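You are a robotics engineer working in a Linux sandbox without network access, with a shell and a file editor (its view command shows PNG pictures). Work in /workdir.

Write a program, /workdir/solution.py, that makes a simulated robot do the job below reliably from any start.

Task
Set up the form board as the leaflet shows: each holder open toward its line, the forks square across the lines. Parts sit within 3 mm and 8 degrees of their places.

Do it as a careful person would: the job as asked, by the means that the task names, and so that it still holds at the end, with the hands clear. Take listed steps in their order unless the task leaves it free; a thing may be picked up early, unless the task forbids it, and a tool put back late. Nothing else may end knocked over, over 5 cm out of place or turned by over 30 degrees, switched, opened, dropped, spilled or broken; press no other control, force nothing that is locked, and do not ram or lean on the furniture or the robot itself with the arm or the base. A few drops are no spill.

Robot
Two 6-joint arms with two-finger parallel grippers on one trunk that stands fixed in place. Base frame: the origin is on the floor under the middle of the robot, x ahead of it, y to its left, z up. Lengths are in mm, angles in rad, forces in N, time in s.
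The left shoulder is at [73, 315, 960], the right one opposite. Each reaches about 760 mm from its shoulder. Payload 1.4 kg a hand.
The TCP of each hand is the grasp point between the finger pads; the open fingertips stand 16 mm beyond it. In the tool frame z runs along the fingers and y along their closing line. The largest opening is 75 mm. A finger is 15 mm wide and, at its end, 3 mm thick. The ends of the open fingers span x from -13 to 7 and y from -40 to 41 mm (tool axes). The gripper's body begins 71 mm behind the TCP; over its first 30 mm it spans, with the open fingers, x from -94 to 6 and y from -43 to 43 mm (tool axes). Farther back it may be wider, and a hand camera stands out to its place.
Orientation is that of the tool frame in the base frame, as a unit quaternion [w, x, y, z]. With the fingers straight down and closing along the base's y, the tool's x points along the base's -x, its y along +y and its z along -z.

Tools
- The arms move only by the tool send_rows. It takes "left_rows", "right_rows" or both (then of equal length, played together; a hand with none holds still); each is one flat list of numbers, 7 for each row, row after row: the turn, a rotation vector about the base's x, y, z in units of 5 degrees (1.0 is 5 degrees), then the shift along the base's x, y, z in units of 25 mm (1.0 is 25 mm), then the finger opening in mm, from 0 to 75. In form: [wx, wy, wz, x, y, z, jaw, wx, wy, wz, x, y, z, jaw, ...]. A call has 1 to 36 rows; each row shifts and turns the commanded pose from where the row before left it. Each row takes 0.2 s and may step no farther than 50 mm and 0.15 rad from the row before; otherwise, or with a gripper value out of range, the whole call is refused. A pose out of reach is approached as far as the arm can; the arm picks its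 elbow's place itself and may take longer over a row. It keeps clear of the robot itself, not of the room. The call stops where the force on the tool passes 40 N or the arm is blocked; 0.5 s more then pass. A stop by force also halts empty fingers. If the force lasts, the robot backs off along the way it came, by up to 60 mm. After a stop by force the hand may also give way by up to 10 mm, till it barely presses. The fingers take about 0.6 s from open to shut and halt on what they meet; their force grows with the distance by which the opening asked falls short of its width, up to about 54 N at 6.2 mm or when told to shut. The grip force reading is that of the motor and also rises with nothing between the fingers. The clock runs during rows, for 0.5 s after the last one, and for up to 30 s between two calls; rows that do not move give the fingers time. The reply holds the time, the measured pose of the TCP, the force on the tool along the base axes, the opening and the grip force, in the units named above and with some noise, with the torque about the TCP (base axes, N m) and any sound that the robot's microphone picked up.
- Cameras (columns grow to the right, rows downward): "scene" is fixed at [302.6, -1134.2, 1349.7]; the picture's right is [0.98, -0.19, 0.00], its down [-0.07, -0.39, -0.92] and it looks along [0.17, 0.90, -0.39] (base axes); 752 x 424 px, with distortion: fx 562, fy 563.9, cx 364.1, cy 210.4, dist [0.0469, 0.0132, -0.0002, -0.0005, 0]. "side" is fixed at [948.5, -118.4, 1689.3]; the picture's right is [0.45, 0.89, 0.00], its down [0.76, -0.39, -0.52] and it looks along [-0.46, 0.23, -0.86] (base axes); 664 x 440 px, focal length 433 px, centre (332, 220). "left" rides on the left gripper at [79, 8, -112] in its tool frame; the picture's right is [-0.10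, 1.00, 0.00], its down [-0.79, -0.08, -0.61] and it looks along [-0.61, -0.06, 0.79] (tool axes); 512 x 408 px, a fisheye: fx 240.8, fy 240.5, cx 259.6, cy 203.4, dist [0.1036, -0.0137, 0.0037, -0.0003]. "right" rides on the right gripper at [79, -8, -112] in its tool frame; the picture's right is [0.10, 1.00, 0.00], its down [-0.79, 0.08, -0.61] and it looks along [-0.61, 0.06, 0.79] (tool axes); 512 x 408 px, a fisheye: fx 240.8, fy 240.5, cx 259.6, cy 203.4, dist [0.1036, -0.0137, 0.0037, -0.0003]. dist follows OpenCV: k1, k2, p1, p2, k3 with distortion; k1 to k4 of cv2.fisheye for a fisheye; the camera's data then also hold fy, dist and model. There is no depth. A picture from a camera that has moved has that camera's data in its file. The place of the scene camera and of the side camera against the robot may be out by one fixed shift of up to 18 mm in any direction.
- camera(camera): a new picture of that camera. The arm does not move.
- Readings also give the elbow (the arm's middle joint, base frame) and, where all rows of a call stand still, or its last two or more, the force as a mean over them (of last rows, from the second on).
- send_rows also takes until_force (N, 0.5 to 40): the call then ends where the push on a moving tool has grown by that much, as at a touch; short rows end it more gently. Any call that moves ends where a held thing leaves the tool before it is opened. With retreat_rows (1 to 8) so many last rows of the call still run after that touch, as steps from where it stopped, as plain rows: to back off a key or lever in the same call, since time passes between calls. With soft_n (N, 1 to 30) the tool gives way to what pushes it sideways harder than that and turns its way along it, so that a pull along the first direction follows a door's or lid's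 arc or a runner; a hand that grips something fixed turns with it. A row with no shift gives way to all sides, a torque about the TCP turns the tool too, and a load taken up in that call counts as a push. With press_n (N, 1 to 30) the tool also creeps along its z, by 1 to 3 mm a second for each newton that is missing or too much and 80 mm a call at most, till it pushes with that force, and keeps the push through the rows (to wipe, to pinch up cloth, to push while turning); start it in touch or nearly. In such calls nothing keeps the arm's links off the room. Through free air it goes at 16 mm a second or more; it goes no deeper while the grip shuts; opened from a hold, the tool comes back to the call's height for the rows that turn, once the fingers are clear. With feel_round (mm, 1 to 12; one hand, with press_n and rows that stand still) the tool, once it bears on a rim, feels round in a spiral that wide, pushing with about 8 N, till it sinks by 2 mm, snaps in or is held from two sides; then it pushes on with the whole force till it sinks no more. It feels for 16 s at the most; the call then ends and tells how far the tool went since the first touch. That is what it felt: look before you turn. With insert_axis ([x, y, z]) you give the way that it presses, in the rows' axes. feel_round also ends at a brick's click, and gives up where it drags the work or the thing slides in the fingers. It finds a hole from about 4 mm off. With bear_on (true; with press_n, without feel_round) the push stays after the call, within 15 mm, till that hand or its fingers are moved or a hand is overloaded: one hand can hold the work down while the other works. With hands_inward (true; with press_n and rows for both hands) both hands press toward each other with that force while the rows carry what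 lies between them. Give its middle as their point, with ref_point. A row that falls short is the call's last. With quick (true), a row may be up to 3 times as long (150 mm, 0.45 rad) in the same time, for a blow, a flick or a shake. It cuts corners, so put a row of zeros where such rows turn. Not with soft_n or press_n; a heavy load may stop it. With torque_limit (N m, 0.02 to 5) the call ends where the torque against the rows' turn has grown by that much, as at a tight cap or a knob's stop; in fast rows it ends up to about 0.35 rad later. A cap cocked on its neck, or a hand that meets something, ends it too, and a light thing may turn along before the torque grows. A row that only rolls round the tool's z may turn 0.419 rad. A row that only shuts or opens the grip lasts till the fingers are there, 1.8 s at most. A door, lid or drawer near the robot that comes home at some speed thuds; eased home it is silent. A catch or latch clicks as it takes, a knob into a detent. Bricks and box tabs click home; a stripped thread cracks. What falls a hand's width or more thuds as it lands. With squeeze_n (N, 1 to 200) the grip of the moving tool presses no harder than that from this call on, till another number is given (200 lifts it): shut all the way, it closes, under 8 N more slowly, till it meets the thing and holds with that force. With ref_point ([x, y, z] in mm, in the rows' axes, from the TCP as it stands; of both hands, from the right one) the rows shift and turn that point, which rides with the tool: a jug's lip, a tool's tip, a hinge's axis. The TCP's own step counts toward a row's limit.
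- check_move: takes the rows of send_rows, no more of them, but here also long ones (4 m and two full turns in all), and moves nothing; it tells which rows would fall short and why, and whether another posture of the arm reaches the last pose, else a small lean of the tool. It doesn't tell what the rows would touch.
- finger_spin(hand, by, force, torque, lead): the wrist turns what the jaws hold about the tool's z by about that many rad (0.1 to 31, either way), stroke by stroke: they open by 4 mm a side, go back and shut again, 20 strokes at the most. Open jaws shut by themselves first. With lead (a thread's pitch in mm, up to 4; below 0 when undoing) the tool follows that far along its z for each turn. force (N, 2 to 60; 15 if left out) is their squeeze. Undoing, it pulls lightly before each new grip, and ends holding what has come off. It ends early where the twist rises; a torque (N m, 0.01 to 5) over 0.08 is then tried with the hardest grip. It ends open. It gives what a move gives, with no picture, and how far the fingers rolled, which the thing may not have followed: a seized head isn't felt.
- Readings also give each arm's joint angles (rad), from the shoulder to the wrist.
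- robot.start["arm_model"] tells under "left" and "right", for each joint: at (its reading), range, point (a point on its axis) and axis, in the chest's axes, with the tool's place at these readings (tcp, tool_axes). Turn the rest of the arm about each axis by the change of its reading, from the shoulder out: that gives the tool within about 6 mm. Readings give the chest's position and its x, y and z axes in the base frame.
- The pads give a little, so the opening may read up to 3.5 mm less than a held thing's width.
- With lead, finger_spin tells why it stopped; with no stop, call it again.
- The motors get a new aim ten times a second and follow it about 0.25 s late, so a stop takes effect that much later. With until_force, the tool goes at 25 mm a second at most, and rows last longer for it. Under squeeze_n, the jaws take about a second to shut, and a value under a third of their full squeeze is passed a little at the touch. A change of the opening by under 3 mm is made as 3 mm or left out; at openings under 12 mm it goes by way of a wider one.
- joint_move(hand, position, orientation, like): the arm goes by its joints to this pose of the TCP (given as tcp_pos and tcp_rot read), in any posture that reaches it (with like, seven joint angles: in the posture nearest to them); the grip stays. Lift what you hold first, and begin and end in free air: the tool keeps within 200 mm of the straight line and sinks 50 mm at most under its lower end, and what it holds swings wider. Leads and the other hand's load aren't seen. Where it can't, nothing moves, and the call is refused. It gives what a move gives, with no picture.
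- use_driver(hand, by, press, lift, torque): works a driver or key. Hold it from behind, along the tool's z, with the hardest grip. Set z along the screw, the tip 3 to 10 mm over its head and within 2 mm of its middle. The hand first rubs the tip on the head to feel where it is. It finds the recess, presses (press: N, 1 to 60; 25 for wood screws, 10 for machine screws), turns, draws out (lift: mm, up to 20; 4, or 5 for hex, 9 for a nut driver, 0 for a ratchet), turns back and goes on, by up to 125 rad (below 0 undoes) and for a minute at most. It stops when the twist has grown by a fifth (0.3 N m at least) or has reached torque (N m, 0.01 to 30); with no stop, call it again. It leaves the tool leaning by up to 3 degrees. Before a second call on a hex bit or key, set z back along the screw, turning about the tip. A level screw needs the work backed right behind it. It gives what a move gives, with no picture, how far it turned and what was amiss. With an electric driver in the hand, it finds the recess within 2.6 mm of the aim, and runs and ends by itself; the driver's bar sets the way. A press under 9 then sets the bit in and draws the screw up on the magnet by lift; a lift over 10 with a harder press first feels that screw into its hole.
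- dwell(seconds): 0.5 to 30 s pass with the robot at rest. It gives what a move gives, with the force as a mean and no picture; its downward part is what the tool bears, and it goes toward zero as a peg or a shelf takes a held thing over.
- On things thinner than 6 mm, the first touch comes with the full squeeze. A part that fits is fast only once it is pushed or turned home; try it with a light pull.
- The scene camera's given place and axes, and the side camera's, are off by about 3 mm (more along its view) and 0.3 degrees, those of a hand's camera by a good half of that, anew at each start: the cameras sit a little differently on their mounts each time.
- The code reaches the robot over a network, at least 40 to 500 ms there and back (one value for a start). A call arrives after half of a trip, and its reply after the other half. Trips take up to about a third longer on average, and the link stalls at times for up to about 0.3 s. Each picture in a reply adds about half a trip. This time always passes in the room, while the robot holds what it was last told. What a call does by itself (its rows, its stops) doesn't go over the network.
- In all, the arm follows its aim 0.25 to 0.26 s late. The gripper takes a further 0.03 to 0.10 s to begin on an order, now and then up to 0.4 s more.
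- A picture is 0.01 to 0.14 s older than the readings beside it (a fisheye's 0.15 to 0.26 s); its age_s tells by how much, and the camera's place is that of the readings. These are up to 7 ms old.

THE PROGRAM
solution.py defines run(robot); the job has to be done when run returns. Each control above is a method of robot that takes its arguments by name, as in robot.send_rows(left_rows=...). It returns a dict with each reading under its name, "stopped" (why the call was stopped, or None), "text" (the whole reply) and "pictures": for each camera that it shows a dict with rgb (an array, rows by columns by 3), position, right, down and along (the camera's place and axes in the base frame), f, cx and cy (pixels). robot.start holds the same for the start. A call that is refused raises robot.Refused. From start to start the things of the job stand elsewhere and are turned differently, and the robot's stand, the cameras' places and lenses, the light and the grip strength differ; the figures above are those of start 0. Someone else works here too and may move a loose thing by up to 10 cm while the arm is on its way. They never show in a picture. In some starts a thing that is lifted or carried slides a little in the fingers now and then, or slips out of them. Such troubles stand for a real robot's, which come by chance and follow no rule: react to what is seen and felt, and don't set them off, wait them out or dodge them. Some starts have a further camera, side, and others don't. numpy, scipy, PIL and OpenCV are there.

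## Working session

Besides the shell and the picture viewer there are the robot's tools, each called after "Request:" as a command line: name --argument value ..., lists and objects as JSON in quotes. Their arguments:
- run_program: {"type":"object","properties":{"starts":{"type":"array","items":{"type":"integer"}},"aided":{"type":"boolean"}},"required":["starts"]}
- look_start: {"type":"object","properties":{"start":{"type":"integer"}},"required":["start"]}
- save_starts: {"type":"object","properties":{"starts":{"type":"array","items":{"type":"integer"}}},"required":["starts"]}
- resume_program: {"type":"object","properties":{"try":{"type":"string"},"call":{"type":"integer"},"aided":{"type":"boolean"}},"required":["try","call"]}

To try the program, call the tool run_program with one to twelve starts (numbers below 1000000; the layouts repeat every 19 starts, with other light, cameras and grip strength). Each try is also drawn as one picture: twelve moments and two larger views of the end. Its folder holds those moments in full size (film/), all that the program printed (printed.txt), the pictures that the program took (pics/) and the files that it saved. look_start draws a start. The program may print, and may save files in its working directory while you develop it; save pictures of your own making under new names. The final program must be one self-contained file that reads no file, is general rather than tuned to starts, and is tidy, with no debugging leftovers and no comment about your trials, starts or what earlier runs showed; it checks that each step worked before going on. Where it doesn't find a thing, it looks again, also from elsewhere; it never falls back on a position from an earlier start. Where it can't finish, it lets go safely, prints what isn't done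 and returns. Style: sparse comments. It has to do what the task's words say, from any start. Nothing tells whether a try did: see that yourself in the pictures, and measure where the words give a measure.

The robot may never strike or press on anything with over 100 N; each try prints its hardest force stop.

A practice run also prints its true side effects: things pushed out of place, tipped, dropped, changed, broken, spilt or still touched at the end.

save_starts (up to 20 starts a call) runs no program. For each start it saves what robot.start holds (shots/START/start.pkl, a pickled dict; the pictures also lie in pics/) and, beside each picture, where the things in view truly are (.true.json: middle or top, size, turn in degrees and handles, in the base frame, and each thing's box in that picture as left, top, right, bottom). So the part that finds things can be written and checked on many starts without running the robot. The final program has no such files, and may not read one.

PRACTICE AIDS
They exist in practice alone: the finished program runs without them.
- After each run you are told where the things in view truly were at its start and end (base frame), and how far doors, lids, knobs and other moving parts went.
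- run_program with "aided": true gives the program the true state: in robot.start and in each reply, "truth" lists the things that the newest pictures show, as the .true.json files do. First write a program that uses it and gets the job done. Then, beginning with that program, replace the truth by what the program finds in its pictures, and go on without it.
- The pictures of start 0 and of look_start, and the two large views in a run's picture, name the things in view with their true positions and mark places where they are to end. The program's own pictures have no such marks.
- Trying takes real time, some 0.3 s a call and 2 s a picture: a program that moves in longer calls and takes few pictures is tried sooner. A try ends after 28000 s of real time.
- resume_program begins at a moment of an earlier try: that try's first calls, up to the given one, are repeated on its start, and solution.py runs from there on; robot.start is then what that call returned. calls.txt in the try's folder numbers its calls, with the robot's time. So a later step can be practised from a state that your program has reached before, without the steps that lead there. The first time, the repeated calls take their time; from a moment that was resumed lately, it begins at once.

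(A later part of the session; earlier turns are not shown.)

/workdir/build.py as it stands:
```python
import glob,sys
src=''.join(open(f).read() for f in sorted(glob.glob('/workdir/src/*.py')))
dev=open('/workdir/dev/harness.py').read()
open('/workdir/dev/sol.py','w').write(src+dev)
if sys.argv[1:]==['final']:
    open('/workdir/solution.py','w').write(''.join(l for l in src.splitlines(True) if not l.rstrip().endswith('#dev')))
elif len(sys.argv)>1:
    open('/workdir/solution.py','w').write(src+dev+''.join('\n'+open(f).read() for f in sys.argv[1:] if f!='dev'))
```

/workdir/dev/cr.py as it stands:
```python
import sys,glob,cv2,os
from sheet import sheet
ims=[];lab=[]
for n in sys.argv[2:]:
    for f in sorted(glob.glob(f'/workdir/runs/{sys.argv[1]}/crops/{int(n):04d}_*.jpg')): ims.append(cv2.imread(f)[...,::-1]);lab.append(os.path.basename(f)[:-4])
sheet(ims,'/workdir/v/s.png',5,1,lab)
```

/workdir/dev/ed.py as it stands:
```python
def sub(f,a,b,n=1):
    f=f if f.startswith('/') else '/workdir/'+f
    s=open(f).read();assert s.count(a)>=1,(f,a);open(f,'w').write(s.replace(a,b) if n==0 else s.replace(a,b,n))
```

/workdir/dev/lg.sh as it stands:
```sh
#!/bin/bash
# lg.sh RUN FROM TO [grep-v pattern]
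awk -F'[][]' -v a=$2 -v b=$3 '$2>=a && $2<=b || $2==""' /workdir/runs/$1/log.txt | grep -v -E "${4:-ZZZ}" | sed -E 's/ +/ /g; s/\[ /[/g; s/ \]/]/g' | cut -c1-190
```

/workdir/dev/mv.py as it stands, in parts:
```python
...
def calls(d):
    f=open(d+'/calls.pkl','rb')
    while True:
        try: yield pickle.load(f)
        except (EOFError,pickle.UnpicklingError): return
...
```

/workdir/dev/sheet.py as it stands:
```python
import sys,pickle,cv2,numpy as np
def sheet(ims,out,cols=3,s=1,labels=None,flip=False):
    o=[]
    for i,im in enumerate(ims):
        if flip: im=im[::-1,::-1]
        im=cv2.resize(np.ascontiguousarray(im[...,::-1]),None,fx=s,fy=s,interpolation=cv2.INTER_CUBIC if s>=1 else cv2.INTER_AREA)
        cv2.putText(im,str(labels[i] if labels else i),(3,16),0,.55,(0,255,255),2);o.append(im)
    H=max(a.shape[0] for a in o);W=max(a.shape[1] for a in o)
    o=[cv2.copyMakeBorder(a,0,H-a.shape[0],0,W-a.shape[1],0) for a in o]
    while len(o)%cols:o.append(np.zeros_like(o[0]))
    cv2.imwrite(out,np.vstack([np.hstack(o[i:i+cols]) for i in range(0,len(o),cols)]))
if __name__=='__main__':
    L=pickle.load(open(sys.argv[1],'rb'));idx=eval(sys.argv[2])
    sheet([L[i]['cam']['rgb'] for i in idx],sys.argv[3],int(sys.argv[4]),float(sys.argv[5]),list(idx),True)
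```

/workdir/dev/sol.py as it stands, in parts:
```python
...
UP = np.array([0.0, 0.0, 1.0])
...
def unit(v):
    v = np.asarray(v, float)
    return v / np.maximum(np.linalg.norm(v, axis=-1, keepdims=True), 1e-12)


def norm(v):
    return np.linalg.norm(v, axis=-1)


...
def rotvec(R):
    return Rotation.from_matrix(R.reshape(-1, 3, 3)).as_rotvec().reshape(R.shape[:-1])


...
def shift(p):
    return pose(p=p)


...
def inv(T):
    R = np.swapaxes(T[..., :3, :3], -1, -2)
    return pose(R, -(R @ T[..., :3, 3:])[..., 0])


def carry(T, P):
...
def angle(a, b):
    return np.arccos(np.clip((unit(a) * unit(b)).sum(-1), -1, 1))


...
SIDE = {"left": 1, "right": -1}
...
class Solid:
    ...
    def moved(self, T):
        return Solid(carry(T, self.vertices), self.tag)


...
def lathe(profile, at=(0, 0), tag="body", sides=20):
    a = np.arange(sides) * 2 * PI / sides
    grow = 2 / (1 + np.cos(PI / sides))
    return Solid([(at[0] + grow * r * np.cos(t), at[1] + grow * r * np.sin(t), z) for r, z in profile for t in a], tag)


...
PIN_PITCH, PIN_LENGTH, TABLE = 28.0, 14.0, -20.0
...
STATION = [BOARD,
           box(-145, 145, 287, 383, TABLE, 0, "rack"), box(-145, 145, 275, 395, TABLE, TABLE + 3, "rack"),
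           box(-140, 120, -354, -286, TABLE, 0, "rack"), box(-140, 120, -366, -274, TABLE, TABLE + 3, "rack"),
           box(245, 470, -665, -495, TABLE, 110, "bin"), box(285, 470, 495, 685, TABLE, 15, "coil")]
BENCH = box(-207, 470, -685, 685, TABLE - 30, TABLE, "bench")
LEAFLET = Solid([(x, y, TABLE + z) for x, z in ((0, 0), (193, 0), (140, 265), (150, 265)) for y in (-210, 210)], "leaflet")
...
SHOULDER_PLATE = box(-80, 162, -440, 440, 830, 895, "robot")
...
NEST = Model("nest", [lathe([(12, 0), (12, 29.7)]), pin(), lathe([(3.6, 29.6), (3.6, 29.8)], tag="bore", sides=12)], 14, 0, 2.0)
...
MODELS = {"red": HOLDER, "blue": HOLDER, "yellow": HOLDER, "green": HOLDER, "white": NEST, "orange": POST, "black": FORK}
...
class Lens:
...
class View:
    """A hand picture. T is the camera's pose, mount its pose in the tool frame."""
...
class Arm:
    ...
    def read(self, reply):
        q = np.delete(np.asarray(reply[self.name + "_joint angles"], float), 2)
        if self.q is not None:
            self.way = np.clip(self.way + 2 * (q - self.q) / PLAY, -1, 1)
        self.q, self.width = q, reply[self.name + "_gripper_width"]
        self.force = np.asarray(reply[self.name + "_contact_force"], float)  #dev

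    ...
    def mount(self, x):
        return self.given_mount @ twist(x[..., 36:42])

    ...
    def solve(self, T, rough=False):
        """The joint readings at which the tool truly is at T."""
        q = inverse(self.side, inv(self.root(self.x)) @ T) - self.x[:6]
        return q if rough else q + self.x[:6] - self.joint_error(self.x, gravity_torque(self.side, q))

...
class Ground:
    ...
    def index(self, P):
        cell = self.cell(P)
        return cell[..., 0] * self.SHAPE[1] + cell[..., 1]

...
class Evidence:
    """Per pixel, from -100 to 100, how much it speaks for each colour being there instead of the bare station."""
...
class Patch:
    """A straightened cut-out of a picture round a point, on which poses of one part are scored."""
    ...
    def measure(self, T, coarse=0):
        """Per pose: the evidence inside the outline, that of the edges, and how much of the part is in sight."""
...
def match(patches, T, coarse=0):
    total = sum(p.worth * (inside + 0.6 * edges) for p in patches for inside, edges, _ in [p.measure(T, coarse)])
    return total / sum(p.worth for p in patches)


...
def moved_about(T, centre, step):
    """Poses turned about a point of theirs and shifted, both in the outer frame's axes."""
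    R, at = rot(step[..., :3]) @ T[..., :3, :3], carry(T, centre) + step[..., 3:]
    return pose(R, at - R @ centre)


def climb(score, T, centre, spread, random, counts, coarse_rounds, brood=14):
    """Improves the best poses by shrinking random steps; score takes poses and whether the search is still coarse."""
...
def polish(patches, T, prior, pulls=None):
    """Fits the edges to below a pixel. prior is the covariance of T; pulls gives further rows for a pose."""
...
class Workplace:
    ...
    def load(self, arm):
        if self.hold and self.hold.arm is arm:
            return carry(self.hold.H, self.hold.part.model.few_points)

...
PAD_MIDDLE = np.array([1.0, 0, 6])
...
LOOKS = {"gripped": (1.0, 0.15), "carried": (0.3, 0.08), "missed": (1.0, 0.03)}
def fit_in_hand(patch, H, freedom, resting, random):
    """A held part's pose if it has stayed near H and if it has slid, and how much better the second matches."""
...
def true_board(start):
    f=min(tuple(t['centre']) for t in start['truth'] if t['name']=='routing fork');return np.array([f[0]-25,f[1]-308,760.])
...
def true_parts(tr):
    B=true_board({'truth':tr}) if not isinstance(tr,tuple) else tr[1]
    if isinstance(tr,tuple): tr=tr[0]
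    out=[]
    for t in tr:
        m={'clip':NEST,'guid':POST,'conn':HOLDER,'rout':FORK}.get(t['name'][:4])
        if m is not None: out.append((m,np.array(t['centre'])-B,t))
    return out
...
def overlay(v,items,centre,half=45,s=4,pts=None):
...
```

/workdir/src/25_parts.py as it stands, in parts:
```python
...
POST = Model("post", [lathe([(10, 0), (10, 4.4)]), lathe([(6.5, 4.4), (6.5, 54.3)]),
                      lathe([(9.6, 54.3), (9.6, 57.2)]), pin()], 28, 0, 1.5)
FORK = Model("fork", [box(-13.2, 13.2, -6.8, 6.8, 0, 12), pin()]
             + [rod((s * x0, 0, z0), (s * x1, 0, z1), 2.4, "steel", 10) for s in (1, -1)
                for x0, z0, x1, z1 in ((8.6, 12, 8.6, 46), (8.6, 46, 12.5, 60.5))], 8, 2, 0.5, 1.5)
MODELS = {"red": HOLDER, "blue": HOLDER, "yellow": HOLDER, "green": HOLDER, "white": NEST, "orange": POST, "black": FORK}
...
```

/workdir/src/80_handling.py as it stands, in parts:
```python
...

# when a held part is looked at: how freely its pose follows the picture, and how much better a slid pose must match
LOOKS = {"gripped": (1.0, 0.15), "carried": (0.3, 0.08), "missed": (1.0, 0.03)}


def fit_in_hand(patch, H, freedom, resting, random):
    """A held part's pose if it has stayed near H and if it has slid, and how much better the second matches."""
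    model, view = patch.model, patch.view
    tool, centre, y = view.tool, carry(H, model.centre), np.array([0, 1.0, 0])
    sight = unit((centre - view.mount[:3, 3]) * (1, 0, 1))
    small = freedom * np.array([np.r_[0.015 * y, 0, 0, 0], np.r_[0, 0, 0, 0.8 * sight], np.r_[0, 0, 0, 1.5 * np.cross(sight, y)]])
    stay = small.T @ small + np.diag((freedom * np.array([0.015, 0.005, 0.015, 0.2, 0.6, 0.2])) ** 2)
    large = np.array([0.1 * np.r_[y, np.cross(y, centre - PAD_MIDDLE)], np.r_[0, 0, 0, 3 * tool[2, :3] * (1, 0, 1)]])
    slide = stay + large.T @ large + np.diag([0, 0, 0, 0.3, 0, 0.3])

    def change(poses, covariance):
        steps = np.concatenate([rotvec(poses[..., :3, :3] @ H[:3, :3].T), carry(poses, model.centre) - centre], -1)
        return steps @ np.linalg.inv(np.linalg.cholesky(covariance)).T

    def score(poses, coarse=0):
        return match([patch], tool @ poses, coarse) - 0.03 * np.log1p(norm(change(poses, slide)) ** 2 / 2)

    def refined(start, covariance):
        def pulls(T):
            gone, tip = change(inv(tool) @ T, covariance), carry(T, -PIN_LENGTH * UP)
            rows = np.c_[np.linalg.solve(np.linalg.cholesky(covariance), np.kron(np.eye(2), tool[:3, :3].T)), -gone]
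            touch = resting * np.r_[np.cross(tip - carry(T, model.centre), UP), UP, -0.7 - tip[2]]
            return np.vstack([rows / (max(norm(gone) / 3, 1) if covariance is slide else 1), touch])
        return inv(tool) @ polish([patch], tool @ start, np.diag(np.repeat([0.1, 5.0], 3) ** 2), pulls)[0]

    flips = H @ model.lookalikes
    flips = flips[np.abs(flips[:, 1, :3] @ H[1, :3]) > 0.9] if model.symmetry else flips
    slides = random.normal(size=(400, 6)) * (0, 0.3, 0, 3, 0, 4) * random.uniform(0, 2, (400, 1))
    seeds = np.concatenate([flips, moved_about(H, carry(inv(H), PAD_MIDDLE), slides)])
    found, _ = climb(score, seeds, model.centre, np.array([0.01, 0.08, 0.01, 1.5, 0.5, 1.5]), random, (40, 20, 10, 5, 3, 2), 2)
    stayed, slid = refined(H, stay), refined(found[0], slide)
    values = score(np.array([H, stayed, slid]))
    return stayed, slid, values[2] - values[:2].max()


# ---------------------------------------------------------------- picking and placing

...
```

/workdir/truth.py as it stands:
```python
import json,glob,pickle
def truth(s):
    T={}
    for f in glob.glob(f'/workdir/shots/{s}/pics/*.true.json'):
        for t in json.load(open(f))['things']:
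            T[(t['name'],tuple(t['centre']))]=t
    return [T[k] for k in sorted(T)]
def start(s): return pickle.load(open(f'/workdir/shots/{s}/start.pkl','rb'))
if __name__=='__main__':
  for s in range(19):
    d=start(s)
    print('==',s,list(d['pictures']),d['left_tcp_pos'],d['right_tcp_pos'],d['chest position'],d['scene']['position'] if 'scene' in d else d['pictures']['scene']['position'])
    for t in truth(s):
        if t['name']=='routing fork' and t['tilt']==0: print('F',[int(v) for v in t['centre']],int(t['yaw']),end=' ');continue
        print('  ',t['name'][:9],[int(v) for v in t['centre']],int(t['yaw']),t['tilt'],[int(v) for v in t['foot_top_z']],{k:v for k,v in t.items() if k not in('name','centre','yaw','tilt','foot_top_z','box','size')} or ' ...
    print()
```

View /workdir/v/s.png

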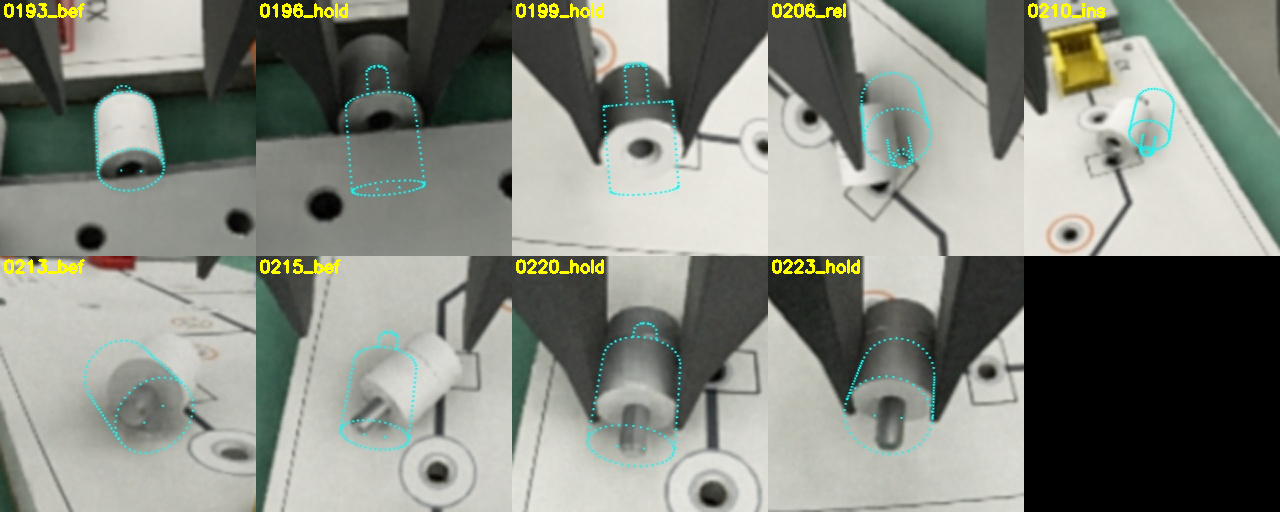

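```bash
cd /workdir/dev && cat > vs.py <<'E'
# rebuilds recorded views: load(run) -> list of dict(rec, view)
from sol import *
import pickle,types
def recs(d):
    f=open(f'/workdir/runs/{d}/views.pkl','rb');out=[]
    while True:
        try: out.append(pickle.load(f))
        except (EOFError,pickle.UnpicklingError): return out
def pictures(d):
    f=open(f'/workdir/runs/{d}/calls.pkl','rb');out={};i=0;start=None
    while True:
        try: n,kw,r=pickle.load(f)
        except (EOFError,pickle.UnpicklingError): return out,start
        if i==0: start=r
        if 'pictures' in r: out[i]=r['pictures']
        i+=1
_L={}
class Run:
    def __init__(s,d):
        s.d=d;s.recs=recs(d);s.pics,s.start=pictures(d);s.B=true_board(s.start) if 'truth' in s.start else None;s.lens={}
    def view(s,r):
        p=dict(s.pics[r['n']][r['arm']]);p['rgb']=cv2.imdecode(p['rgb'],1)
        if r['arm'] not in s.lens: s.lens[r['arm']]=Lens(p)
        v=View(p,s.lens[r['arm']],r['mount'],r['T'],r['jaw']);v.covariance=r['cov'];v.placed=r['placed'];v.balls=r['balls'];v.number=r['n']
        v.arm=types.SimpleNamespace(whites=[r['white']] if r['white'] is not None else [],name=r['arm'])
        root_in_base=np.array([60,300*SIDE[r['arm']],960.])
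        v.solids=[BENCH]+STATION+[SHOULDER_PLATE.moved(r['root']@shift(-root_in_base))]+([] if r['leaflet'] is None else [LEAFLET.moved(r['leaflet'])])
        v.evidence=Evidence(v,v.solids,v.balls);return v
    def truth(s,r): return true_parts((r['truth'],s.B))
E
cat > w1.py <<'E'
from vs import *
R=Run('013_start33')
for r in R.recs:
    if r['n'] in (193,215,253,255,268,338,220,258,342):
        print(r['n'],[(c.round(),t) for m,c,t in R.truth(r) if m is NEST and t['tilt']>10]);print([(carry(T,NEST.middle).round(),T[:3,2].round(2),np.degrees(np.arctan2(T[1,2],T[0,2])).round()) for c,T,_ in r['parts'] if c=='white'])
E
cd .. && python3 build.py && cd dev && python3 w1.py | cut -c1-420
cd /workdir && python3 - <<'E'
from truth import truth
import numpy as np
for s in range(19):
    T=truth(s);f=min(tuple(t['centre']) for t in T if t['name']=='routing fork');B=np.array([f[0]-25,f[1]-308,760.])
    print(s,[((np.array(t['centre'])-B).astype(int).tolist(),int(t['tilt'])) for t in T if t['name'].startswith('clip')],[((np.array(t['centre'])-B).astype(int).tolist(),int(t['tilt'])) for t in T if t['name'].startswith('conn')])
E
```

```text
193 [(array([ 21., 262.,  -7.]), {'name': 'clip nest', 'centre': [531.0, 312.0, 753.0], 'size': [23.0, 23.0, 44.0], 'yaw': 20.0, 'tilt': 78, 'foot_top_z': [733.0, 773.0]}), (array([-41., 262.,  -7.]), {'name': 'clip nest', 'centre': [469.0, 312.0, 753.0], 'size': [23.0, 23.0, 44.0], 'yaw': 90.0, 'tilt': 78, 'foot_top_z': [737.0, 769.0]})]
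[(array([-40., 262.,  -7.]), array([-0.  ,  0.98,  0.2 ]), np.float64(90.0)), (array([ 21., 263.,  -7.]), array([-0.01,  0.97,  0.23]), np.float64(91.0))]
215 [(array([ 21., 262.,  -7.]), {'name': 'clip nest', 'centre': [531.0, 312.0, 753.0], 'size': [23.0, 23.0, 44.0], 'yaw': 20.0, 'tilt': 78, 'foot_top_z': [733.0, 773.0]}), (array([-106., -123.,   12.]), {'name': 'clip nest', 'centre': [404.0, -73.0, 772.0], 'size': [23.0, 23.0, 44.0], 'yaw': 139.0, 'tilt': 90, 'foot_top_z': [757.0, 787.0]})]
[(array([-112., -117.,   11.]), array([-0.02, -1.  , -0.05]), np.float64(-91.0)), (array([ 21., 263.,  -7.]), array([-0.01,  0.97,  0.23]), np.float64(91.0))]
220 [(array([ 21., 262.,  -7.]), {'name': 'clip nest', 'centre': [531.0, 312.0, 753.0], 'size': [23.0, 23.0, 44.0], 'yaw': 20.0, 'tilt': 78, 'foot_top_z': [733.0, 773.0]}), (array([-113., -120.,   12.]), {'name': 'clip nest', 'centre': [397.0, -70.0, 772.0], 'size': [23.0, 23.0, 44.0], 'yaw': 179.0, 'tilt': 90, 'foot_top_z': [756.0, 787.0]})]
[(array([ 21., 263.,  -7.]), array([-0.01,  0.97,  0.23]), np.float64(91.0))]
253 [(array([ 21., 262.,  -7.]), {'name': 'clip nest', 'centre': [531.0, 312.0, 753.0], 'size': [23.0, 23.0, 44.0], 'yaw': 20.0, 'tilt': 78, 'foot_top_z': [733.0, 773.0]}), (array([-143.,  451.,   -8.]), {'name': 'clip nest', 'centre': [367.0, 501.0, 752.0], 'size': [23.0, 23.0, 44.0], 'yaw': -145.0, 'tilt': 90, 'foot_top_z': [736.0, 768.0]})]
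[(array([-143.,  453.,   -8.]), array([-0.57,  0.82,  0.01]), np.float64(125.0)), (array([ 21., 263.,  -7.]), array([-0.01,  0.97,  0.23]), np.float64(91.0))]
255 [(array([ 21., 262.,  -7.]), {'name': 'clip nest', 'centre': [531.0, 312.0, 753.0], 'size': [23.0, 23.0, 44.0], 'yaw': 20.0, 'tilt': 78, 'foot_top_z': [733.0, 773.0]}), (array([-143.,  451.,   -8.]), {'name': 'clip nest', 'centre': [367.0, 501.0, 752.0], 'size': [23.0, 23.0, 44.0], 'yaw': -145.0, 'tilt': 90, 'foot_top_z': [736.0, 768.0]})]
[(array([-142.,  452.,   -8.]), array([-0.56,  0.83,  0.01]), np.float64(124.0)), (array([ 21., 263.,  -7.]), array([-0.01,  0.97,  0.23]), np.float64(91.0))]
258 [(array([ 21., 262.,  -7.]), {'name': 'clip nest', 'centre': [531.0, 312.0, 753.0], 'size': [23.0, 23.0, 44.0], 'yaw': 20.0, 'tilt': 78, 'foot_top_z': [733.0, 773.0]}), (array([-143.,  452.,   -8.]), {'name': 'clip nest', 'centre': [367.0, 502.0, 752.0], 'size': [23.0, 23.0, 44.0], 'yaw': -147.0, 'tilt': 90, 'foot_top_z': [736.0, 768.0]})]
[(array([ 21., 263.,  -7.]), array([-0.01,  0.97,  0.23]), np.float64(91.0))]
268 [(array([ 21., 262.,  -7.]), {'name': 'clip nest', 'centre': [531.0, 312.0, 753.0], 'size': [23.0, 23.0, 44.0], 'yaw': 20.0, 'tilt': 78, 'foot_top_z': [733.0, 773.0]})]
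[(array([ 0., 22.,  9.]), array([-0.,  0.,  1.]), np.float64(148.0)), (array([ 21., 263.,  -7.]), array([-0.01,  0.97,  0.23]), np.float64(91.0))]
338 [(array([-68., 209.,  12.]), {'name': 'clip nest', 'centre': [442.0, 259.0, 772.0], 'size': [23.0, 23.0, 44.0], 'yaw': -2.0, 'tilt': 90, 'foot_top_z': [757.0, 787.0]})]
[(array([ 0., 22.,  9.]), array([-0.,  0.,  1.]), np.float64(148.0)), (array([-68., 208.,  13.]), array([ 0.05,  1.  , -0.06]), np.float64(87.0))]
342 [(array([-67., 209.,  12.]), {'name': 'clip nest', 'centre': [443.0, 259.0, 772.0], 'size': [23.0, 23.0, 44.0], 'yaw': -2.0, 'tilt': 90, 'foot_top_z': [756.0, 787.0]})]
[(array([ 0., 22.,  9.]), array([-0.,  0.,  1.]), np.float64(148.0))]
0 [([-193, 133, 2], 0), ([48, 255, 2], 0)] [([-194, -329, -2], 90), ([-22, -438, 2], 0), ([73, -433, 2], 0), ([152, -392, 2], 0)]
1 [([-24, 462, 2], 0), ([57, 430, 2], 0)] [([-166, -275, 2], 0), ([-153, -438, 2], 0), ([-70, -389, -2], 42), ([173, -201, 3], 90)]
2 [([-107, 472, 2], 0), ([96, 443, 2], 0)] [([-181, -246, -2], 42), ([-173, -360, 2], 0), ([-14, -455, 2], 0), ([170, -314, -2], 90)]
3 [([254, 208, 2], 0), ([284, 388, 2], 0)] [([-171, -397, 2], 0), ([-158, -262, -2], 42), ([-83, -441, 2], 0), ([17, -257, -2], 42)]
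4 [([-167, 122, 2], 0), ([185, 413, 2], 0)] [([-140, -438, 2], 0), ([-13, -383, 4], 9), ([65, -258, -2], 42), ([231, -377, 2], 0)]
5 [([-183, 238, 2], 0), ([-14, 267, 2], 0)] [([-179, -241, 2], 0), ([-61, -449, 2], 0), ([40, -434, 2], 0), ([117, -267, 7], 4)]
6 [([-145, 443, 2], 0), ([23, 459, 2], 0)] [([10, -447, 2], 0), ([95, -464, 2], 0), ([107, -262, 8], 0), ([175, -360, 2], 0)]
7 [([-182, 374, 2], 0), ([-48, 259, 2], 0)] [([-200, -259, -2], 90), ([-183, -134, -2], 42), ([86, -427, 2], 0), ([193, -216, -2], 90)]
8 [([-190, 407, -8], 90), ([2, 260, 2], 0)] [([-73, -259, 8], 0), ([-2, -409, 2], 0), ([50, -260, 7], 3), ([156, -387, 2], 0)]
9 [([-164, 224, 2], 0), ([160, 324, 2], 0)] [([-159, -397, 2], 0), ([-49, -259, -2], 42), ([199, -210, -2], 90), ([291, -276, 2], 0)]
10 [([-178, 326, 2], 0), ([51, 445, 2], 0)] [([-182, -244, -2], 42), ([-149, -404, -2], 90), ([-60, -463, 2], 0), ([136, -413, 2], 0)]
11 [([-190, 200, 2], 0), ([-106, 466, 2], 0)] [([-183, -172, -2], 42), ([-179, -256, 2], 0), ([-50, -267, 3], 26), ([201, -59, -2], 90)]
12 [([135, 270, 2], 0), ([177, 462, 2], 0)] [([-122, -408, 2], 0), ([7, -424, 2], 0), ([115, -258, -2], 42), ([200, -352, 2], 0)]
13 [([-178, 243, 2], 0), ([83, 262, -7], 78)] [([-179, -100, 2], 0), ([-99, -258, -2], 42), ([-53, -464, 2], 0), ([33, -445, 2], 0)]
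14 [([-41, 262, -7], 78), ([21, 262, -7], 78)] [([-57, -464, 2], 0), ([-36, -396, 2], 0), ([62, -268, 7], 5), ([227, -331, 2], 0)]
15 [([-166, 449, 2], 0), ([101, 463, 2], 0)] [([-178, -239, -2], 42), ([-172, -80, 5], 14), ([-104, -259, -2], 42), ([102, -387, 2], 0)]
16 [([-187, 39, 2], 0), ([-125, 262, -7], 79)] [([-140, -428, 2], 0), ([10, -412, 2], 0), ([97, -417, -2], 90), ([199, -215, -2], 90)]
17 [([-160, 264, 2], 0), ([1, 400, 2], 0)] [([-172, -314, 2], 0), ([-102, -430, 2], 0), ([57, -260, 1], 33), ([177, -346, 2], 0)]
18 [([-130, 423, 2], 0), ([207, 389, 2], 0)] [([-197, -110, -2], 90), ([-138, -375, -2], 42), ([7, -418, 2], 0), ([264, -255, 2], 0)]
```

```bash
cd /workdir/dev && cat > h0.py <<'E'
# collects hold cases: (run, index of rec, H that is right by the truth)
from vs import *
import glob
cases=[]
for d in sorted(glob.glob('/workdir/runs/'+sys.argv[1]+'*')) if (sys:=__import__('sys')) else []:
    d=d.split('/')[-1];R=Run(d);H0=None;last=None
    for i,r in enumerate(R.recs):
        if not r['hold']: H0=None;continue
        c,H=r['hold'];m=MODELS[c];first=H0 is None
        tool=r['T']@inv(r['mount'])
        def err(H):
            T=tool@H;cc=carry(T,m.middle);L=[x for x in R.truth(r) if x[0] is m and norm(x[1]-cc)<40]
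            if not L: return None
            _,ct,t=min(L,key=lambda x:norm(x[1]-cc));return norm(cc-ct),abs(np.degrees(angle(T[:3,2],UP))-t['tilt'])
        if first: H0=H
        for cand in (H0,H):
            e=err(cand)
            if e and e[0]<3.3 and e[1]<4.5: cases.append((d,i,cand,first));break
        else: print('skip',d,r['n'],c,err(H0),err(H))
print(len(cases));pickle.dump(cases,open('holds_%s.pkl'%sys.argv[1],'wb'))
E
export OMP_NUM_THREADS=1 OPENBLAS_NUM_THREADS=1; python3 h0.py 013 | cut -c1-150 | sed 's/np.float64//g'
```

```text
skip 013_start30 83 blue ((19.12009306708688), (30.48091970646937)) ((18.033824678633998), (30.272652788621954
skip 013_start30 85 blue ((18.28703971023147), (26.770726076636528)) ((4.075658773271365), (0.7406795191744799
skip 013_start30 121 green ((1.0844215796467362), (5.390873094317861)) ((1.0406062133013616), (5.6652663566298
skip 013_start33 108 yellow ((5.706623162703995), (0.8027763971662516)) ((5.706623162703995), (0.8027763971662
skip 013_start33 111 yellow ((5.189295295299155), (0.5662629614301649)) ((4.90633131699973), (0.88226243445228
skip 013_start33 115 yellow ((5.241376290282544), (1.405109549850728)) ((5.090739147649319), (1.87032541346913
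skip 013_start33 122 yellow ((4.693424141794214), (0.9008117848265416)) ((4.338611147586409), (0.6910801491885
skip 013_start33 128 yellow ((4.4700113021531305), (1.2484294827479117)) ((3.9050091380501413), (0.52367002979
skip 013_start33 134 yellow ((5.259140284249952), (0.16821499657576178)) ((3.8827048203887076), (1.02804189277
skip 013_start33 141 yellow ((5.596630428903544), (1.1092572882302711)) ((4.693917136113014), (1.7811547643274
skip 013_start33 148 yellow ((5.077177478135545), (1.1252179194065022)) ((3.6574964714977285), (1.927893765878
skip 013_start33 152 yellow ((5.002296318648763), (1.1876065516688854)) ((3.455444053363535), (2.0299727345516
skip 013_start33 225 white ((2.58114189579413), (63.9452871836654)) ((8.04501972434346), (33.11307097000217))
skip 013_start33 241 white ((6.157094128592356), (0.7130380052662701)) ((6.157094128592356), (0.71303800526627
skip 013_start33 244 white ((6.1768413994275), (0.7284463741206793)) ((6.949782348070461), (0.7635935476240547
skip 013_start33 301 white ((27.11811995759925), (3.577914830774631)) ((27.11811995759925), (3.577914830774631
skip 013_start33 304 white ((27.618478505662118), (2.8373099697865456)) ((27.571818207784776), (2.950529528454
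skip 013_start33 306 white ((26.755220675798746), (114.94041462499312)) ((20.798232766551774), (58.34745644341
skip 013_start53 501 black ((2.313030707469053), (5.778883415442081)) ((2.313030707469053), (5.778883415442081
318
```

```bash
cd /workdir/dev && ./lg.sh 013_start33 96 178 "over|down|pushed" | cut -c1-170; python3 cr.py 013_start33 $(seq 100 128)
```

```text
[101] released blue [118.1 69.9 12.] tilt 0 yaw 179.9 [1.09 0.84 0.43 0.25] err [0. -0.1 -0.2] tilt 0/0 dyaw -0.1 SITS
[101] === yellow [226 -330 6] tilt 0 right cost 10.0 tool tilt 53 grasp at [0. -13. 12.] dir [0. 0.8 -0.6] y [-1. 0. 0.] RELAY [-90. -202. 0.] t 268 cpu 42
[104] before pick yellow [226.8 -330.7 6.1] tilt 0 yaw -44.5 [0.99 0.65 0.5 0.25] err [-0.1 0.3 -0.1] tilt 0/0 dyaw 0.5 
[106] at grasp [0.12 -0.07 0.08 0.84 -0.58 0.13] opening 75
[107] gripped 46.1 of 45.6
[108] hold gripped w 46.1 stay [-0.4 -0.2 -0.] alt [-0.9 -0.6 0.3] gain 0.04 of 0.52 noreg err [-4.2 -3.3 0.5] tilt 1/1 dyaw -7.2
[111] hold carried w 46.1 SLID [-0.2 0.1 0.1] alt [-0.2 0.1 0.1] gain 0.11 of 0.75 err [-4.7 -0.6 0.9] tilt 1/2 dyaw -6.7
[115] hold missed w 46.1 stay [0.6 0.1 0.3] alt [0.5 -0.3 0.5] gain -0.01 of 0.54 noreg err [-4.8 0.9 0.8] tilt 4/3 dyaw -5.9
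[122] hold missed w 46.1 stay [0.5 -0.1 0.2] alt [0.4 -0.3 0.3] gain -0.00 of 0.55 noreg err [-4.1 0.8 0.7] tilt 4/4 dyaw -4.9
[128] hold missed w 46.1 SLID [-1.5 -0.7 0.] alt [-1.5 -0.7 0.] gain 0.22 of 0.77 noreg err [-3.3 0.5 1.1] tilt 6/4 dyaw -4.2
[134] hold missed w 46.1 stay [0.1 -0.2 0.] alt [-2.4 -0.8 -0.4] gain -0.12 of 0.54 err [-3.6 -0.9 0.8] tilt 3/2 dyaw -4.4
[141] hold missed w 46.1 stay [0. 0.1 0.2] alt [-0. -0. 0.3] gain -0.00 of 0.61 noreg err [-4.3 1.3 0.9] tilt 5/3 dyaw -3.2
[148] hold missed w 46.0 stay [-0.1 -0.3 0.] alt [-0.1 -0.4 0.2] gain -0.01 of 0.52 err [-3.5 0.3 0.6] tilt 3/1 dyaw -3.7
[150] replanned [-99.9 -130.89 15.52] None
[152] hold carried w 46.0 stay [-0. -0.1 -0.] alt [-0.1 -0.2 0.1] gain 0.01 of 0.63 err [-0.7 1.3 3.1] tilt 55/57 dyaw -1.4
[157] review yellow [-94.36 -139.04 22.37] [0.34 0.16 1. 0.99] [1.11 0.8 0.45 0.06] [7.67 0.2]
[157] released yellow [-99.6 -133.8 21.1] tilt 44 yaw -141.0 [1.18 0.75 0.44 0.25] err [-0.5 0.5 0.1] tilt 44/42 dyaw -0.0 
[161] inspected yellow [-99.6 -133.6 20.6] tilt 44 yaw -140.8 [1.16 0.85 0.47 0.25] err [-0.4 0.7 -0.4] tilt 44/42 dyaw 0.2 
[161] === yellow [-99 -133 20] tilt 44 right cost 4.6 tool tilt 36 grasp at [0. -13. 12.] dir [0. 0.1 -1.] y [1. -0. 0.] DIRECT [-90. -202. 0.] t 396 cpu 49
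[163] before pick yellow [-99.6 -133.5 20.8] tilt 44 yaw -140.8 [1.15 0.85 0.48 0.25] err [-0.5 0.8 -0.2] tilt 44/42 dyaw 0.2 
[164] at grasp [-0.09 0.26 -0.15 -0.6 0.25 -0.67] opening 68
[165] gripped 45.1 of 45.6
[166] hold gripped w 45.1 stay [0.3 0.4 0.1] alt [0.8 0.5 0.] gain -0.00 of 1.17 err [-0.9 0.8 -0.7] tilt 44/42 dyaw 0.5
[169] hold carried w 45.1 stay [0.1 0. 0.] alt [1.3 0.1 -0.1] gain -0.01 of 1.18 err [0.8 0.3 -1.1] tilt 0/2 dyaw 0.4
[174] released yellow [-89.9 -202. 12.2] tilt 0 yaw 90.2 [1.17 0.82 0.48 0.25] err [0.1 -0. 0.] tilt 0/0 dyaw 0.2 SITS
[174] === green [-35 -395 6] tilt 0 right cost 1.0 tool tilt 15 grasp at [9. 0. 16.] dir [-0.3 0. -1.] y [0. 1. 0.] DIRECT [80. -200. 0.] t 430 cpu 52
[176] before pick green [-35.9 -395.5 6.6] tilt 0 yaw 90.3 [1.07 0.78 0.44 0.25] err [0.1 0.6 0.4] tilt 0/0 dyaw 0.3 
[178] at grasp [0.14 -0.06 0.28 -0.82 -0.37 0.36] opening 58
```

View /workdir/v/s.png

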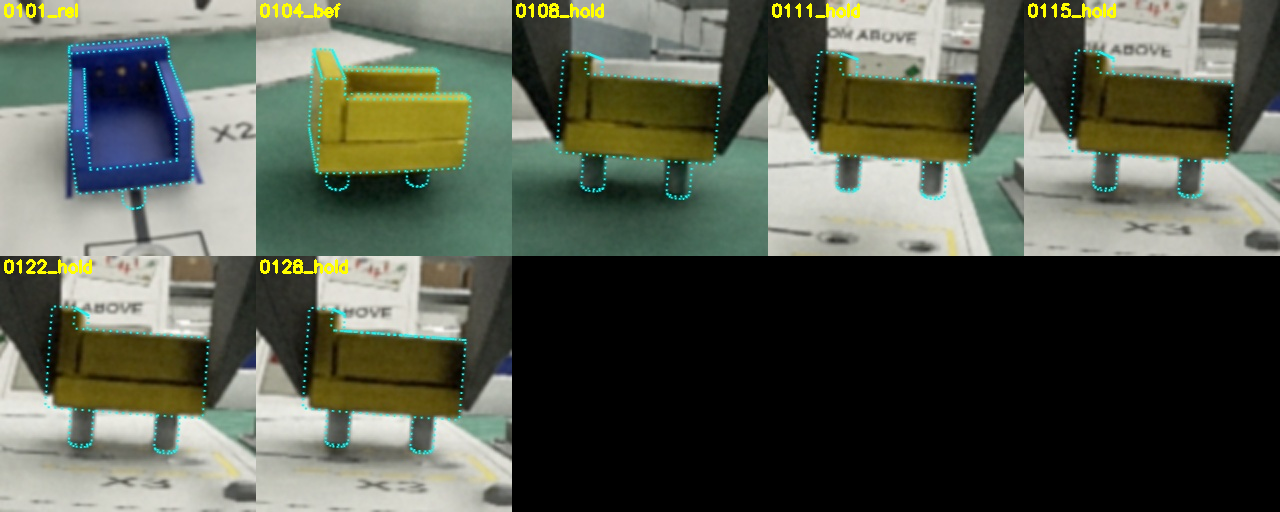

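```bash
cd /workdir && grep -h "\] gripped" runs/01[23]_*/log.txt | awk '{print $5, $3}' | sort -n | uniq -c | awk '{a[$2]=a[$2]" "$3"x"$1} END{for(k in a) print k":"a[k]}' | sort -n
cat > dev/h1.py <<'E'
# evaluates fit_in_hand on recorded holds: gains when it has stayed, and when it has slid
from vs import *
import sys,collections,time
cases=[c for f in sys.argv[1].split(',') for c in pickle.load(open('holds_%s.pkl'%f,'rb'))];kinds=sys.argv[2].split(',');rng=np.random.default_rng(0);part=int(sys.argv[3]) if len(sys.argv)>3 else 1
R=None;out=collections.defaultdict(list);t0=time.time();cnt=collections.Counter()
for d,i,H,first in cases:
    if R is None or R.d!=d: R=Run(d)
    r=R.recs[i];c=r['hold'][0];m=MODELS[c]
    if m.kind not in kinds: continue
    cnt[m.kind]+=1
    if cnt[m.kind]%part: continue
    v=R.view(r);tool=v.tool;things=[(MODELS[k],T) for k,T,_ in r['parts']]
    def err(A):
        T=tool@A;cc=carry(T,m.middle);_,ct,t=min((x for x in R.truth(r) if x[0] is m),key=lambda x:norm(x[1]-cc));return norm(cc-ct),abs(np.degrees(angle(T[:3,2],UP))-t['tilt'])
    def fit(A,when):
        patch=Patch(v,carry(tool@A,m.centre),m.reach+20,c,things,**HELD);return fit_in_hand(patch,A,LOOKS[when][0],False,rng)
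    st,sl,g=fit(H,'gripped' if first else 'carried');e=err(sl);bad=e[0]>4 or e[1]>6
    a=rng.choice([-1,1])*rng.uniform(.2,.6);D=moved_about(H,carry(inv(H),PAD_MIDDLE),np.r_[0,a,0,rng.uniform(0,6)*tool[2,:3]*(1,0,1)])
    _,sl2,g2=fit(D,'carried');e2=err(sl2);ok2=e2[0]<4 and e2[1]<6
    out[m.kind].append((*err(H),*err(st),g,bad,g2,ok2))
    if bad and g>.1: print('FALSE',d,r['n'],c,'gain %.2f'%g,np.array(e))
for k,o in out.items():
    o=np.array(o,float);print(k,len(o),'err H',o[:,:2].mean(0),'stay',o[:,2:4].mean(0),'p95',np.percentile(o[:,2:4],95,0),'false gains',np.sort(o[o[:,5]>0,4])[::-1][:6])
    print('   slid: found right',o[:,7].mean().round(2),'gain of those p10,30,50',np.percentile(o[o[:,7]>0,6],[10,30,50]),'gain of wrong',np.sort(o[o[:,7]==0,6])[::-1][:8])
print('%.0f s'%(time.time()-t0))
E
cd dev; export OMP_NUM_THREADS=1 OPENBLAS_NUM_THREADS=1; sed -i 's/^import sys,coll/HELD={}\nimport sys,coll/' h1.py; (python3 h1.py 013 nest,holder > a.txt &  python3 h1.py 013 fork,post 2 > b.txt; wait; cat a.txt b.txt)
```

```text
13: 11.4x1 11.5x8 11.6x6 11.7x4 14.8x1 15.2x1 15.6x1 15.8x1 16.0x1 16.1x1 16.3x2 16.6x1 18.2x1
13.6: 12.7x4 12.8x3 12.9x9 13.0x53
24: 22.2x1 22.3x3 22.4x6 22.6x7 22.7x2 22.9x2
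29.6: 0.0x5 26.0x5 26.1x2 26.2x2
35.6: 35.1x4 35.2x5 35.3x5 35.4x5 35.5x5
45.6: 45.0x2 45.1x6 45.2x4 45.3x1 45.4x1 46.1x1
FALSE 013_start33 196 white gain 0.18 [18.83  8.28]
FALSE 013_start33 220 white gain 0.11 [ 3.21 10.83]
FALSE 013_start33 223 white gain 0.16 [19.83 33.27]
FALSE 013_start33 322 white gain 0.19 [11.23 12.35]
holder 71 err H [1.11 0.64] stay [0.95 0.62] p95 [1.5  2.16] false gains []
   slid: found right 0.77 gain of those p10,30,50 [0.13 0.19 0.28] gain of wrong [0.74 0.71 0.6  0.58 0.47 0.35 0.32 0.26]
nest 36 err H [1.18 0.66] stay [1.   0.62] p95 [2.07 1.49] false gains [0.19 0.18 0.16 0.11 0.09 0.07]
   slid: found right 0.44 gain of those p10,30,50 [0.03 0.13 0.15] gain of wrong [0.41 0.32 0.25 0.23 0.17 0.15 0.08 0.07]
62 s
FALSE 013_start53 331 black gain 0.16 [1.92 6.37]
FALSE 013_start53 402 black gain 0.35 [12.29  8.39]
FALSE 013_start53 746 black gain 0.16 [ 4.79 13.41]
FALSE 013_start53 802 black gain 0.12 [ 3.41 15.98]
FALSE 013_start53 829 black gain 0.17 [ 3.97 12.51]
FALSE 013_start53 974 black gain 0.12 [ 4.47 20.6 ]
FALSE 013_start53 1018 black gain 0.12 [ 4.35 12.21]
post 27 err H [1.46 0.49] stay [1.42 0.48] p95 [2.35 1.04] false gains [ 0.08 -0.01]
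   slid: found right 0.78 gain of those p10,30,50 [0.21 0.44 0.48] gain of wrong [0.53 0.5  0.48 0.4  0.39 0.37]
fork 78 err H [1.1  0.48] stay [0.96 0.47] p95 [1.81 1.11] false gains [0.35 0.17 0.16 0.16 0.12 0.12]
   slid: found right 0.41 gain of those p10,30,50 [-0.05  0.05  0.15] gain of wrong [2.   1.58 1.06 0.56 0.5  0.35 0.32 0.31]
66 s
```

```bash
cd /workdir/dev && cat > e5.py <<'E'
from ed import sub
s=open('/workdir/src/80_handling.py').read()
a=s.index('# when a held part is looked at');b=s.index('# ---------------------------------------------------------------- picking and placing')
s=s[:a]+'''# when a held part is looked at: how freely its pose follows the picture, and how much better a slid pose must match
LOOKS = {"gripped": (1.0, 0.2), "carried": (0.3, 0.12), "missed": (1.0, 0.03)}


def fit_in_hand(patch, H, freedom, resting, random):
    """A held part's pose if it has stayed near H and if it has slid, and how much better the second matches."""
    model, view = patch.model, patch.view
    tool, y = view.tool, np.array([0, 1.0, 0])
    sight = unit((carry(H, model.centre) - view.mount[:3, 3]) * (1, 0, 1))

    def spread(askew, *ways):
        return np.diag(np.square([askew, 1e-3, askew, 0.1, 0.8, 0.1])) + sum(np.outer(w, w) for w in ways)

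    def shifts(along, across):
        return np.r_[0, 0, 0, along * sight], np.r_[0, 0, 0, across * np.cross(sight, y)]

    def change(poses, start, covariance):
        steps = np.concatenate([rotvec(poses[..., :3, :3] @ start[:3, :3].T), carry(poses, model.centre) - carry(start, model.centre)], -1)
        return steps @ np.linalg.inv(np.linalg.cholesky(covariance)).T

    def refined(start, covariance):
        def pulls(T):
            tip = carry(T, -PIN_LENGTH * UP)
            rows = np.linalg.solve(np.linalg.cholesky(covariance), np.kron(np.eye(2), tool[:3, :3].T))
            touch = resting * np.r_[np.cross(tip - carry(T, model.centre), UP), UP, -0.7 - tip[2]]
            return np.vstack([np.c_[rows, -change(inv(tool) @ T, start, covariance)], touch])
        return inv(tool) @ polish([patch], tool @ start, np.diag(np.repeat([0.1, 5.0], 3) ** 2), pulls)[0]

    def best(seeds, covariance, steps, counts):
        def score(poses, coarse=0):
            return match([patch], tool @ poses, coarse) - 0.03 * np.log1p(norm(change(poses, H, covariance)) ** 2 / 2)
        found, values = climb(score, seeds, model.centre, np.array(steps), random, counts, 2)
        return found[0], values[0]

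    pivot = np.r_[y, np.cross(y, carry(H, model.centre) - PAD_MIDDLE)]
    sink = np.r_[0, 0, 0, tool[2, :3] * (1, 0, 1)]
    flips = H @ model.lookalikes
    flips = flips[np.abs(flips[:, 1, :3] @ H[1, :3]) > 0.9] if model.symmetry else flips
    slides = random.normal(size=(500, 3)) * random.uniform(0, 2, (500, 1)) * (0.3, 4, 1)
    slides = moved_about(H, carry(inv(H), PAD_MIDDLE), slides @ np.array([np.r_[y, 0, 0, 0], sink, np.r_[0, 0, 0, np.cross(y, sink[3:])]]))
    slid, gain = best(np.concatenate([flips, slides]), spread(0.02, 0.1 * pivot, 3 * sink, *shifts(0.8, 1.5)),
                      (0.015, 0.08, 0.015, 1.5, 0.6, 1.5), (40, 20, 10, 5, 3, 2, 2))
    gain -= best(np.tile(H, (4, 1, 1)), spread(0.015, 0.015 * pivot, *shifts(0.8, 1)), (0.015, 0.015, 0.015, 0.7, 0.8, 0.7), (4, 4, 3, 2, 2))[1]
    stayed = refined(H, spread(0.015, 0.015 * pivot, *shifts(0.8, 1.5)) * freedom ** 2)
    return stayed, refined(slid, spread(0.04, 0.04 * pivot, *shifts(1.0, 2))), gain


'''+s[b:]
open('/workdir/src/80_handling.py','w').write(s)
sub('src/25_parts.py','(8.6, 46, 12.5, 60.5)','(8.6, 46, 12.2, 59.3)')
sub('src/25_parts.py','lathe([(9.6, 54.3), (9.6, 57.2)])','lathe([(9.35, 54.3), (9.35, 57.2)])')
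E
python3 e5.py; cd ..; python3 build.py; cd dev
python3 - <<'E'
from ed import sub
sub('dev/h1.py',"    if bad and g>.1:","    if not ok2 and g2>.15: print('off',d,r['n'],c,'a %.2f gain %.2f'%(a,g2),np.array(e2))\n    if bad and g>.1:")
E
export OMP_NUM_THREADS=1 OPENBLAS_NUM_THREADS=1; (python3 h1.py 013 nest,holder > a.txt &  python3 h1.py 013 fork,post 2 > b.txt; wait; cat a.txt b.txt)
```

```text
off 013_start30 102 blue a -0.59 gain 0.42 [4.23 0.88]
off 013_start30 118 green a 0.21 gain 0.28 [2.49 8.44]
off 013_start30 146 green a 0.59 gain 0.50 [4.13 0.55]
off 013_start33 180 green a -0.44 gain 0.26 [4.02 3.78]
off 013_start33 183 green a -0.42 gain 0.34 [6.74 5.32]
FALSE 013_start33 183 green gain 0.18 [7.34 6.54]
off 013_start33 196 white a -0.24 gain 0.28 [17.78 28.88]
FALSE 013_start33 196 white gain 0.22 [25.34 59.73]
off 013_start33 199 white a -0.56 gain 0.26 [7.94 1.52]
FALSE 013_start33 220 white gain 0.15 [ 4.51 12.53]
off 013_start33 277 white a 0.31 gain 0.19 [ 8.94 27.27]
off 013_start33 322 white a 0.31 gain 0.25 [17.77 43.75]
FALSE 013_start33 322 white gain 0.18 [11.63 10.88]
off 013_start41 57 red a -0.54 gain 0.48 [ 4.59 11.54]
off 013_start41 113 yellow a 0.40 gain 0.28 [1.01 8.44]
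off 013_start41 126 green a -0.25 gain 0.29 [ 5.25 30.21]
off 013_start41 159 white a -0.34 gain 0.15 [4.7  0.78]
off 013_start46 69 blue a 0.59 gain 0.21 [ 7.42 17.67]
off 013_start46 97 green a -0.53 gain 0.21 [6.   1.55]
off 013_start46 129 white a -0.41 gain 0.39 [ 9.04 44.02]
FALSE 013_start46 129 white gain 0.19 [17.7  28.86]
off 013_start50 71 red a 0.42 gain 0.17 [ 4.07 41.02]
off 013_start50 118 yellow a 0.32 gain 0.17 [0.66 8.1 ]
off 013_start50 121 yellow a 0.50 gain 0.24 [5.55 0.36]
off 013_start53 135 yellow a 0.55 gain 0.39 [4.41 0.76]
off 013_start53 180 green a 0.31 gain 0.25 [5.13 0.23]
holder 71 err H [1.11 0.64] stay [0.95 0.62] p95 [1.5  2.16] false gains [0.18 0.08 0.05]
   slid: found right 0.7 gain of those p10,30,50 [0.21 0.29 0.34] gain of wrong [0.5  0.48 0.42 0.39 0.34 0.29 0.28 0.28]
nest 36 err H [1.18 0.66] stay [1.01 0.62] p95 [2.08 1.48] false gains [0.22 0.19 0.18 0.15 0.08 0.06]
   slid: found right 0.36 gain of those p10,30,50 [0.08 0.16 0.24] gain of wrong [0.39 0.28 0.26 0.25 0.19 0.15 0.14 0.14]
61 s
off 013_start30 252 orange a 0.33 gain 0.36 [5.76 7.2 ]
off 013_start30 281 black a -0.59 gain 0.99 [ 2.44 12.49]
off 013_start33 389 orange a -0.29 gain 0.40 [9.74 1.37]
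off 013_start33 404 orange a 0.49 gain 0.35 [7.65 3.55]
FALSE 013_start33 404 orange gain 0.11 [7.4 4.4]
off 013_start33 469 black a 0.31 gain 0.53 [8.27 8.06]
off 013_start41 223 orange a -0.42 gain 0.42 [11.32  0.85]
off 013_start41 239 black a -0.24 gain 0.33 [11.27 19.71]
off 013_start41 255 black a -0.56 gain 0.34 [9.09 2.69]
off 013_start41 272 black a 0.50 gain 0.19 [ 5.7  14.88]
off 013_start41 286 black a -0.45 gain 0.50 [7.55 9.73]
off 013_start46 173 orange a 0.42 gain 0.25 [4.42 2.46]
off 013_start46 223 orange a 0.31 gain 0.25 [6.69 7.22]
off 013_start46 240 orange a -0.30 gain 0.49 [4.41 5.65]
off 013_start46 256 black a 0.52 gain 0.57 [ 9.05 15.41]
off 013_start46 272 black a -0.46 gain 0.29 [3.89 6.44]
off 013_start46 287 black a 0.36 gain 0.19 [8.38 0.28]
off 013_start46 301 black a -0.59 gain 0.44 [5.06 4.32]
off 013_start53 231 orange a 0.30 gain 0.21 [12.94 24.58]
off 013_start53 264 orange a -0.34 gain 0.43 [5.62 7.24]
off 013_start53 298 black a -0.25 gain 0.34 [5.2  5.78]
off 013_start53 315 black a -0.43 gain 0.31 [5.87 2.33]
off 013_start53 331 black a -0.41 gain 0.30 [11.35 11.72]
off 013_start53 367 black a -0.55 gain 0.34 [8.45 4.3 ]
off 013_start53 385 black a 0.42 gain 0.28 [4.48 3.43]
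off 013_start53 402 black a -0.53 gain 2.16 [9.52 0.31]
off 013_start53 504 black a -0.42 gain 1.23 [6.77 3.11]
off 013_start53 536 black a -0.41 gain 0.34 [5.62 2.82]
off 013_start53 550 black a -0.28 gain 0.32 [6.28 3.62]
off 013_start53 581 black a -0.31 gain 0.30 [4.5  5.53]
off 013_start53 625 black a 0.49 gain 0.18 [2.59 7.73]
off 013_start53 648 black a -0.25 gain 0.28 [3.05 7.12]
FALSE 013_start53 648 black gain 0.13 [2.24 6.17]
off 013_start53 746 black a -0.51 gain 0.40 [5.65 1.44]
off 013_start53 802 black a -0.47 gain 0.28 [ 4.95 18.57]
off 013_start53 843 black a -0.34 gain 0.20 [7.4  3.09]
off 013_start53 862 black a -0.34 gain 0.35 [4.2  1.72]
FALSE 013_start53 862 black gain 0.15 [4.15 9.49]
off 013_start53 891 black a -0.51 gain 0.38 [14.48  9.6 ]
off 013_start53 919 black a -0.29 gain 0.31 [4.93 5.16]
off 013_start53 959 black a -0.31 gain 0.23 [4.21 3.51]
off 013_start53 989 black a 0.53 gain 0.18 [ 5.03 16.92]
off 013_start53 1046 black a -0.43 gain 0.35 [2.64 6.28]
post 27 err H [1.46 0.49] stay [1.4  0.48] p95 [2.33 1.04] false gains [0.11 0.03 0.02 0.02 0.01 0.01]
   slid: found right 0.67 gain of those p10,30,50 [0.17 0.28 0.36] gain of wrong [0.49 0.43 0.42 0.4  0.36 0.35 0.25 0.25]
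fork 78 err H [1.1  0.48] stay [0.89 0.46] p95 [1.61 1.1 ] false gains [0.15 0.13 0.09 0.08 0.08 0.06]
   slid: found right 0.4 gain of those p10,30,50 [0.08 0.14 0.23] gain of wrong [2.16 1.23 0.99 0.57 0.53 0.5  0.44 0.4 ]
60 s
```

```bash
cd /workdir/dev && cat > h2.py <<'E'
from vs import *
from sheet import sheet
cases=pickle.load(open('holds_013.pkl','rb'));R=None;ims=[];lab=[];k=0
for d,i,H,first in cases:
    if R is None or R.d!=d: R=Run(d)
    r=R.recs[i];c=r['hold'][0];m=MODELS[c]
    if c!='white': continue
    k+=1
    if d!='013_start33' and k%3: continue
    v=R.view(r);T=v.tool@H;p=Patch(v,carry(T,m.centre),m.reach+10,c,[]);s=2*p.half+1
    a=overlay(v,[],carry(T,m.middle),48,2);mp=p.maps[0].reshape(3,s,s);f=norm(p.fields[0]).reshape(s,s)
    im=np.dstack([np.clip(f*255,0,255),(mp[0]+1)*127,(mp[2]+1)*127])*(p.front.reshape(s,s,1)>110)
    ims+=[a,cv2.resize(im.astype(np.uint8),a.shape[:2])[::-1,::-1]];lab+=[d[-2:]+' %d'%r['n'],'%.2f %.2f'%tuple(np.ravel(p.measure(T[None]))[:2])]
sheet(ims[:40],'/workdir/v/s.png',8,1,lab[:40])
E
python3 h2.py
```

```text
(no output)
```

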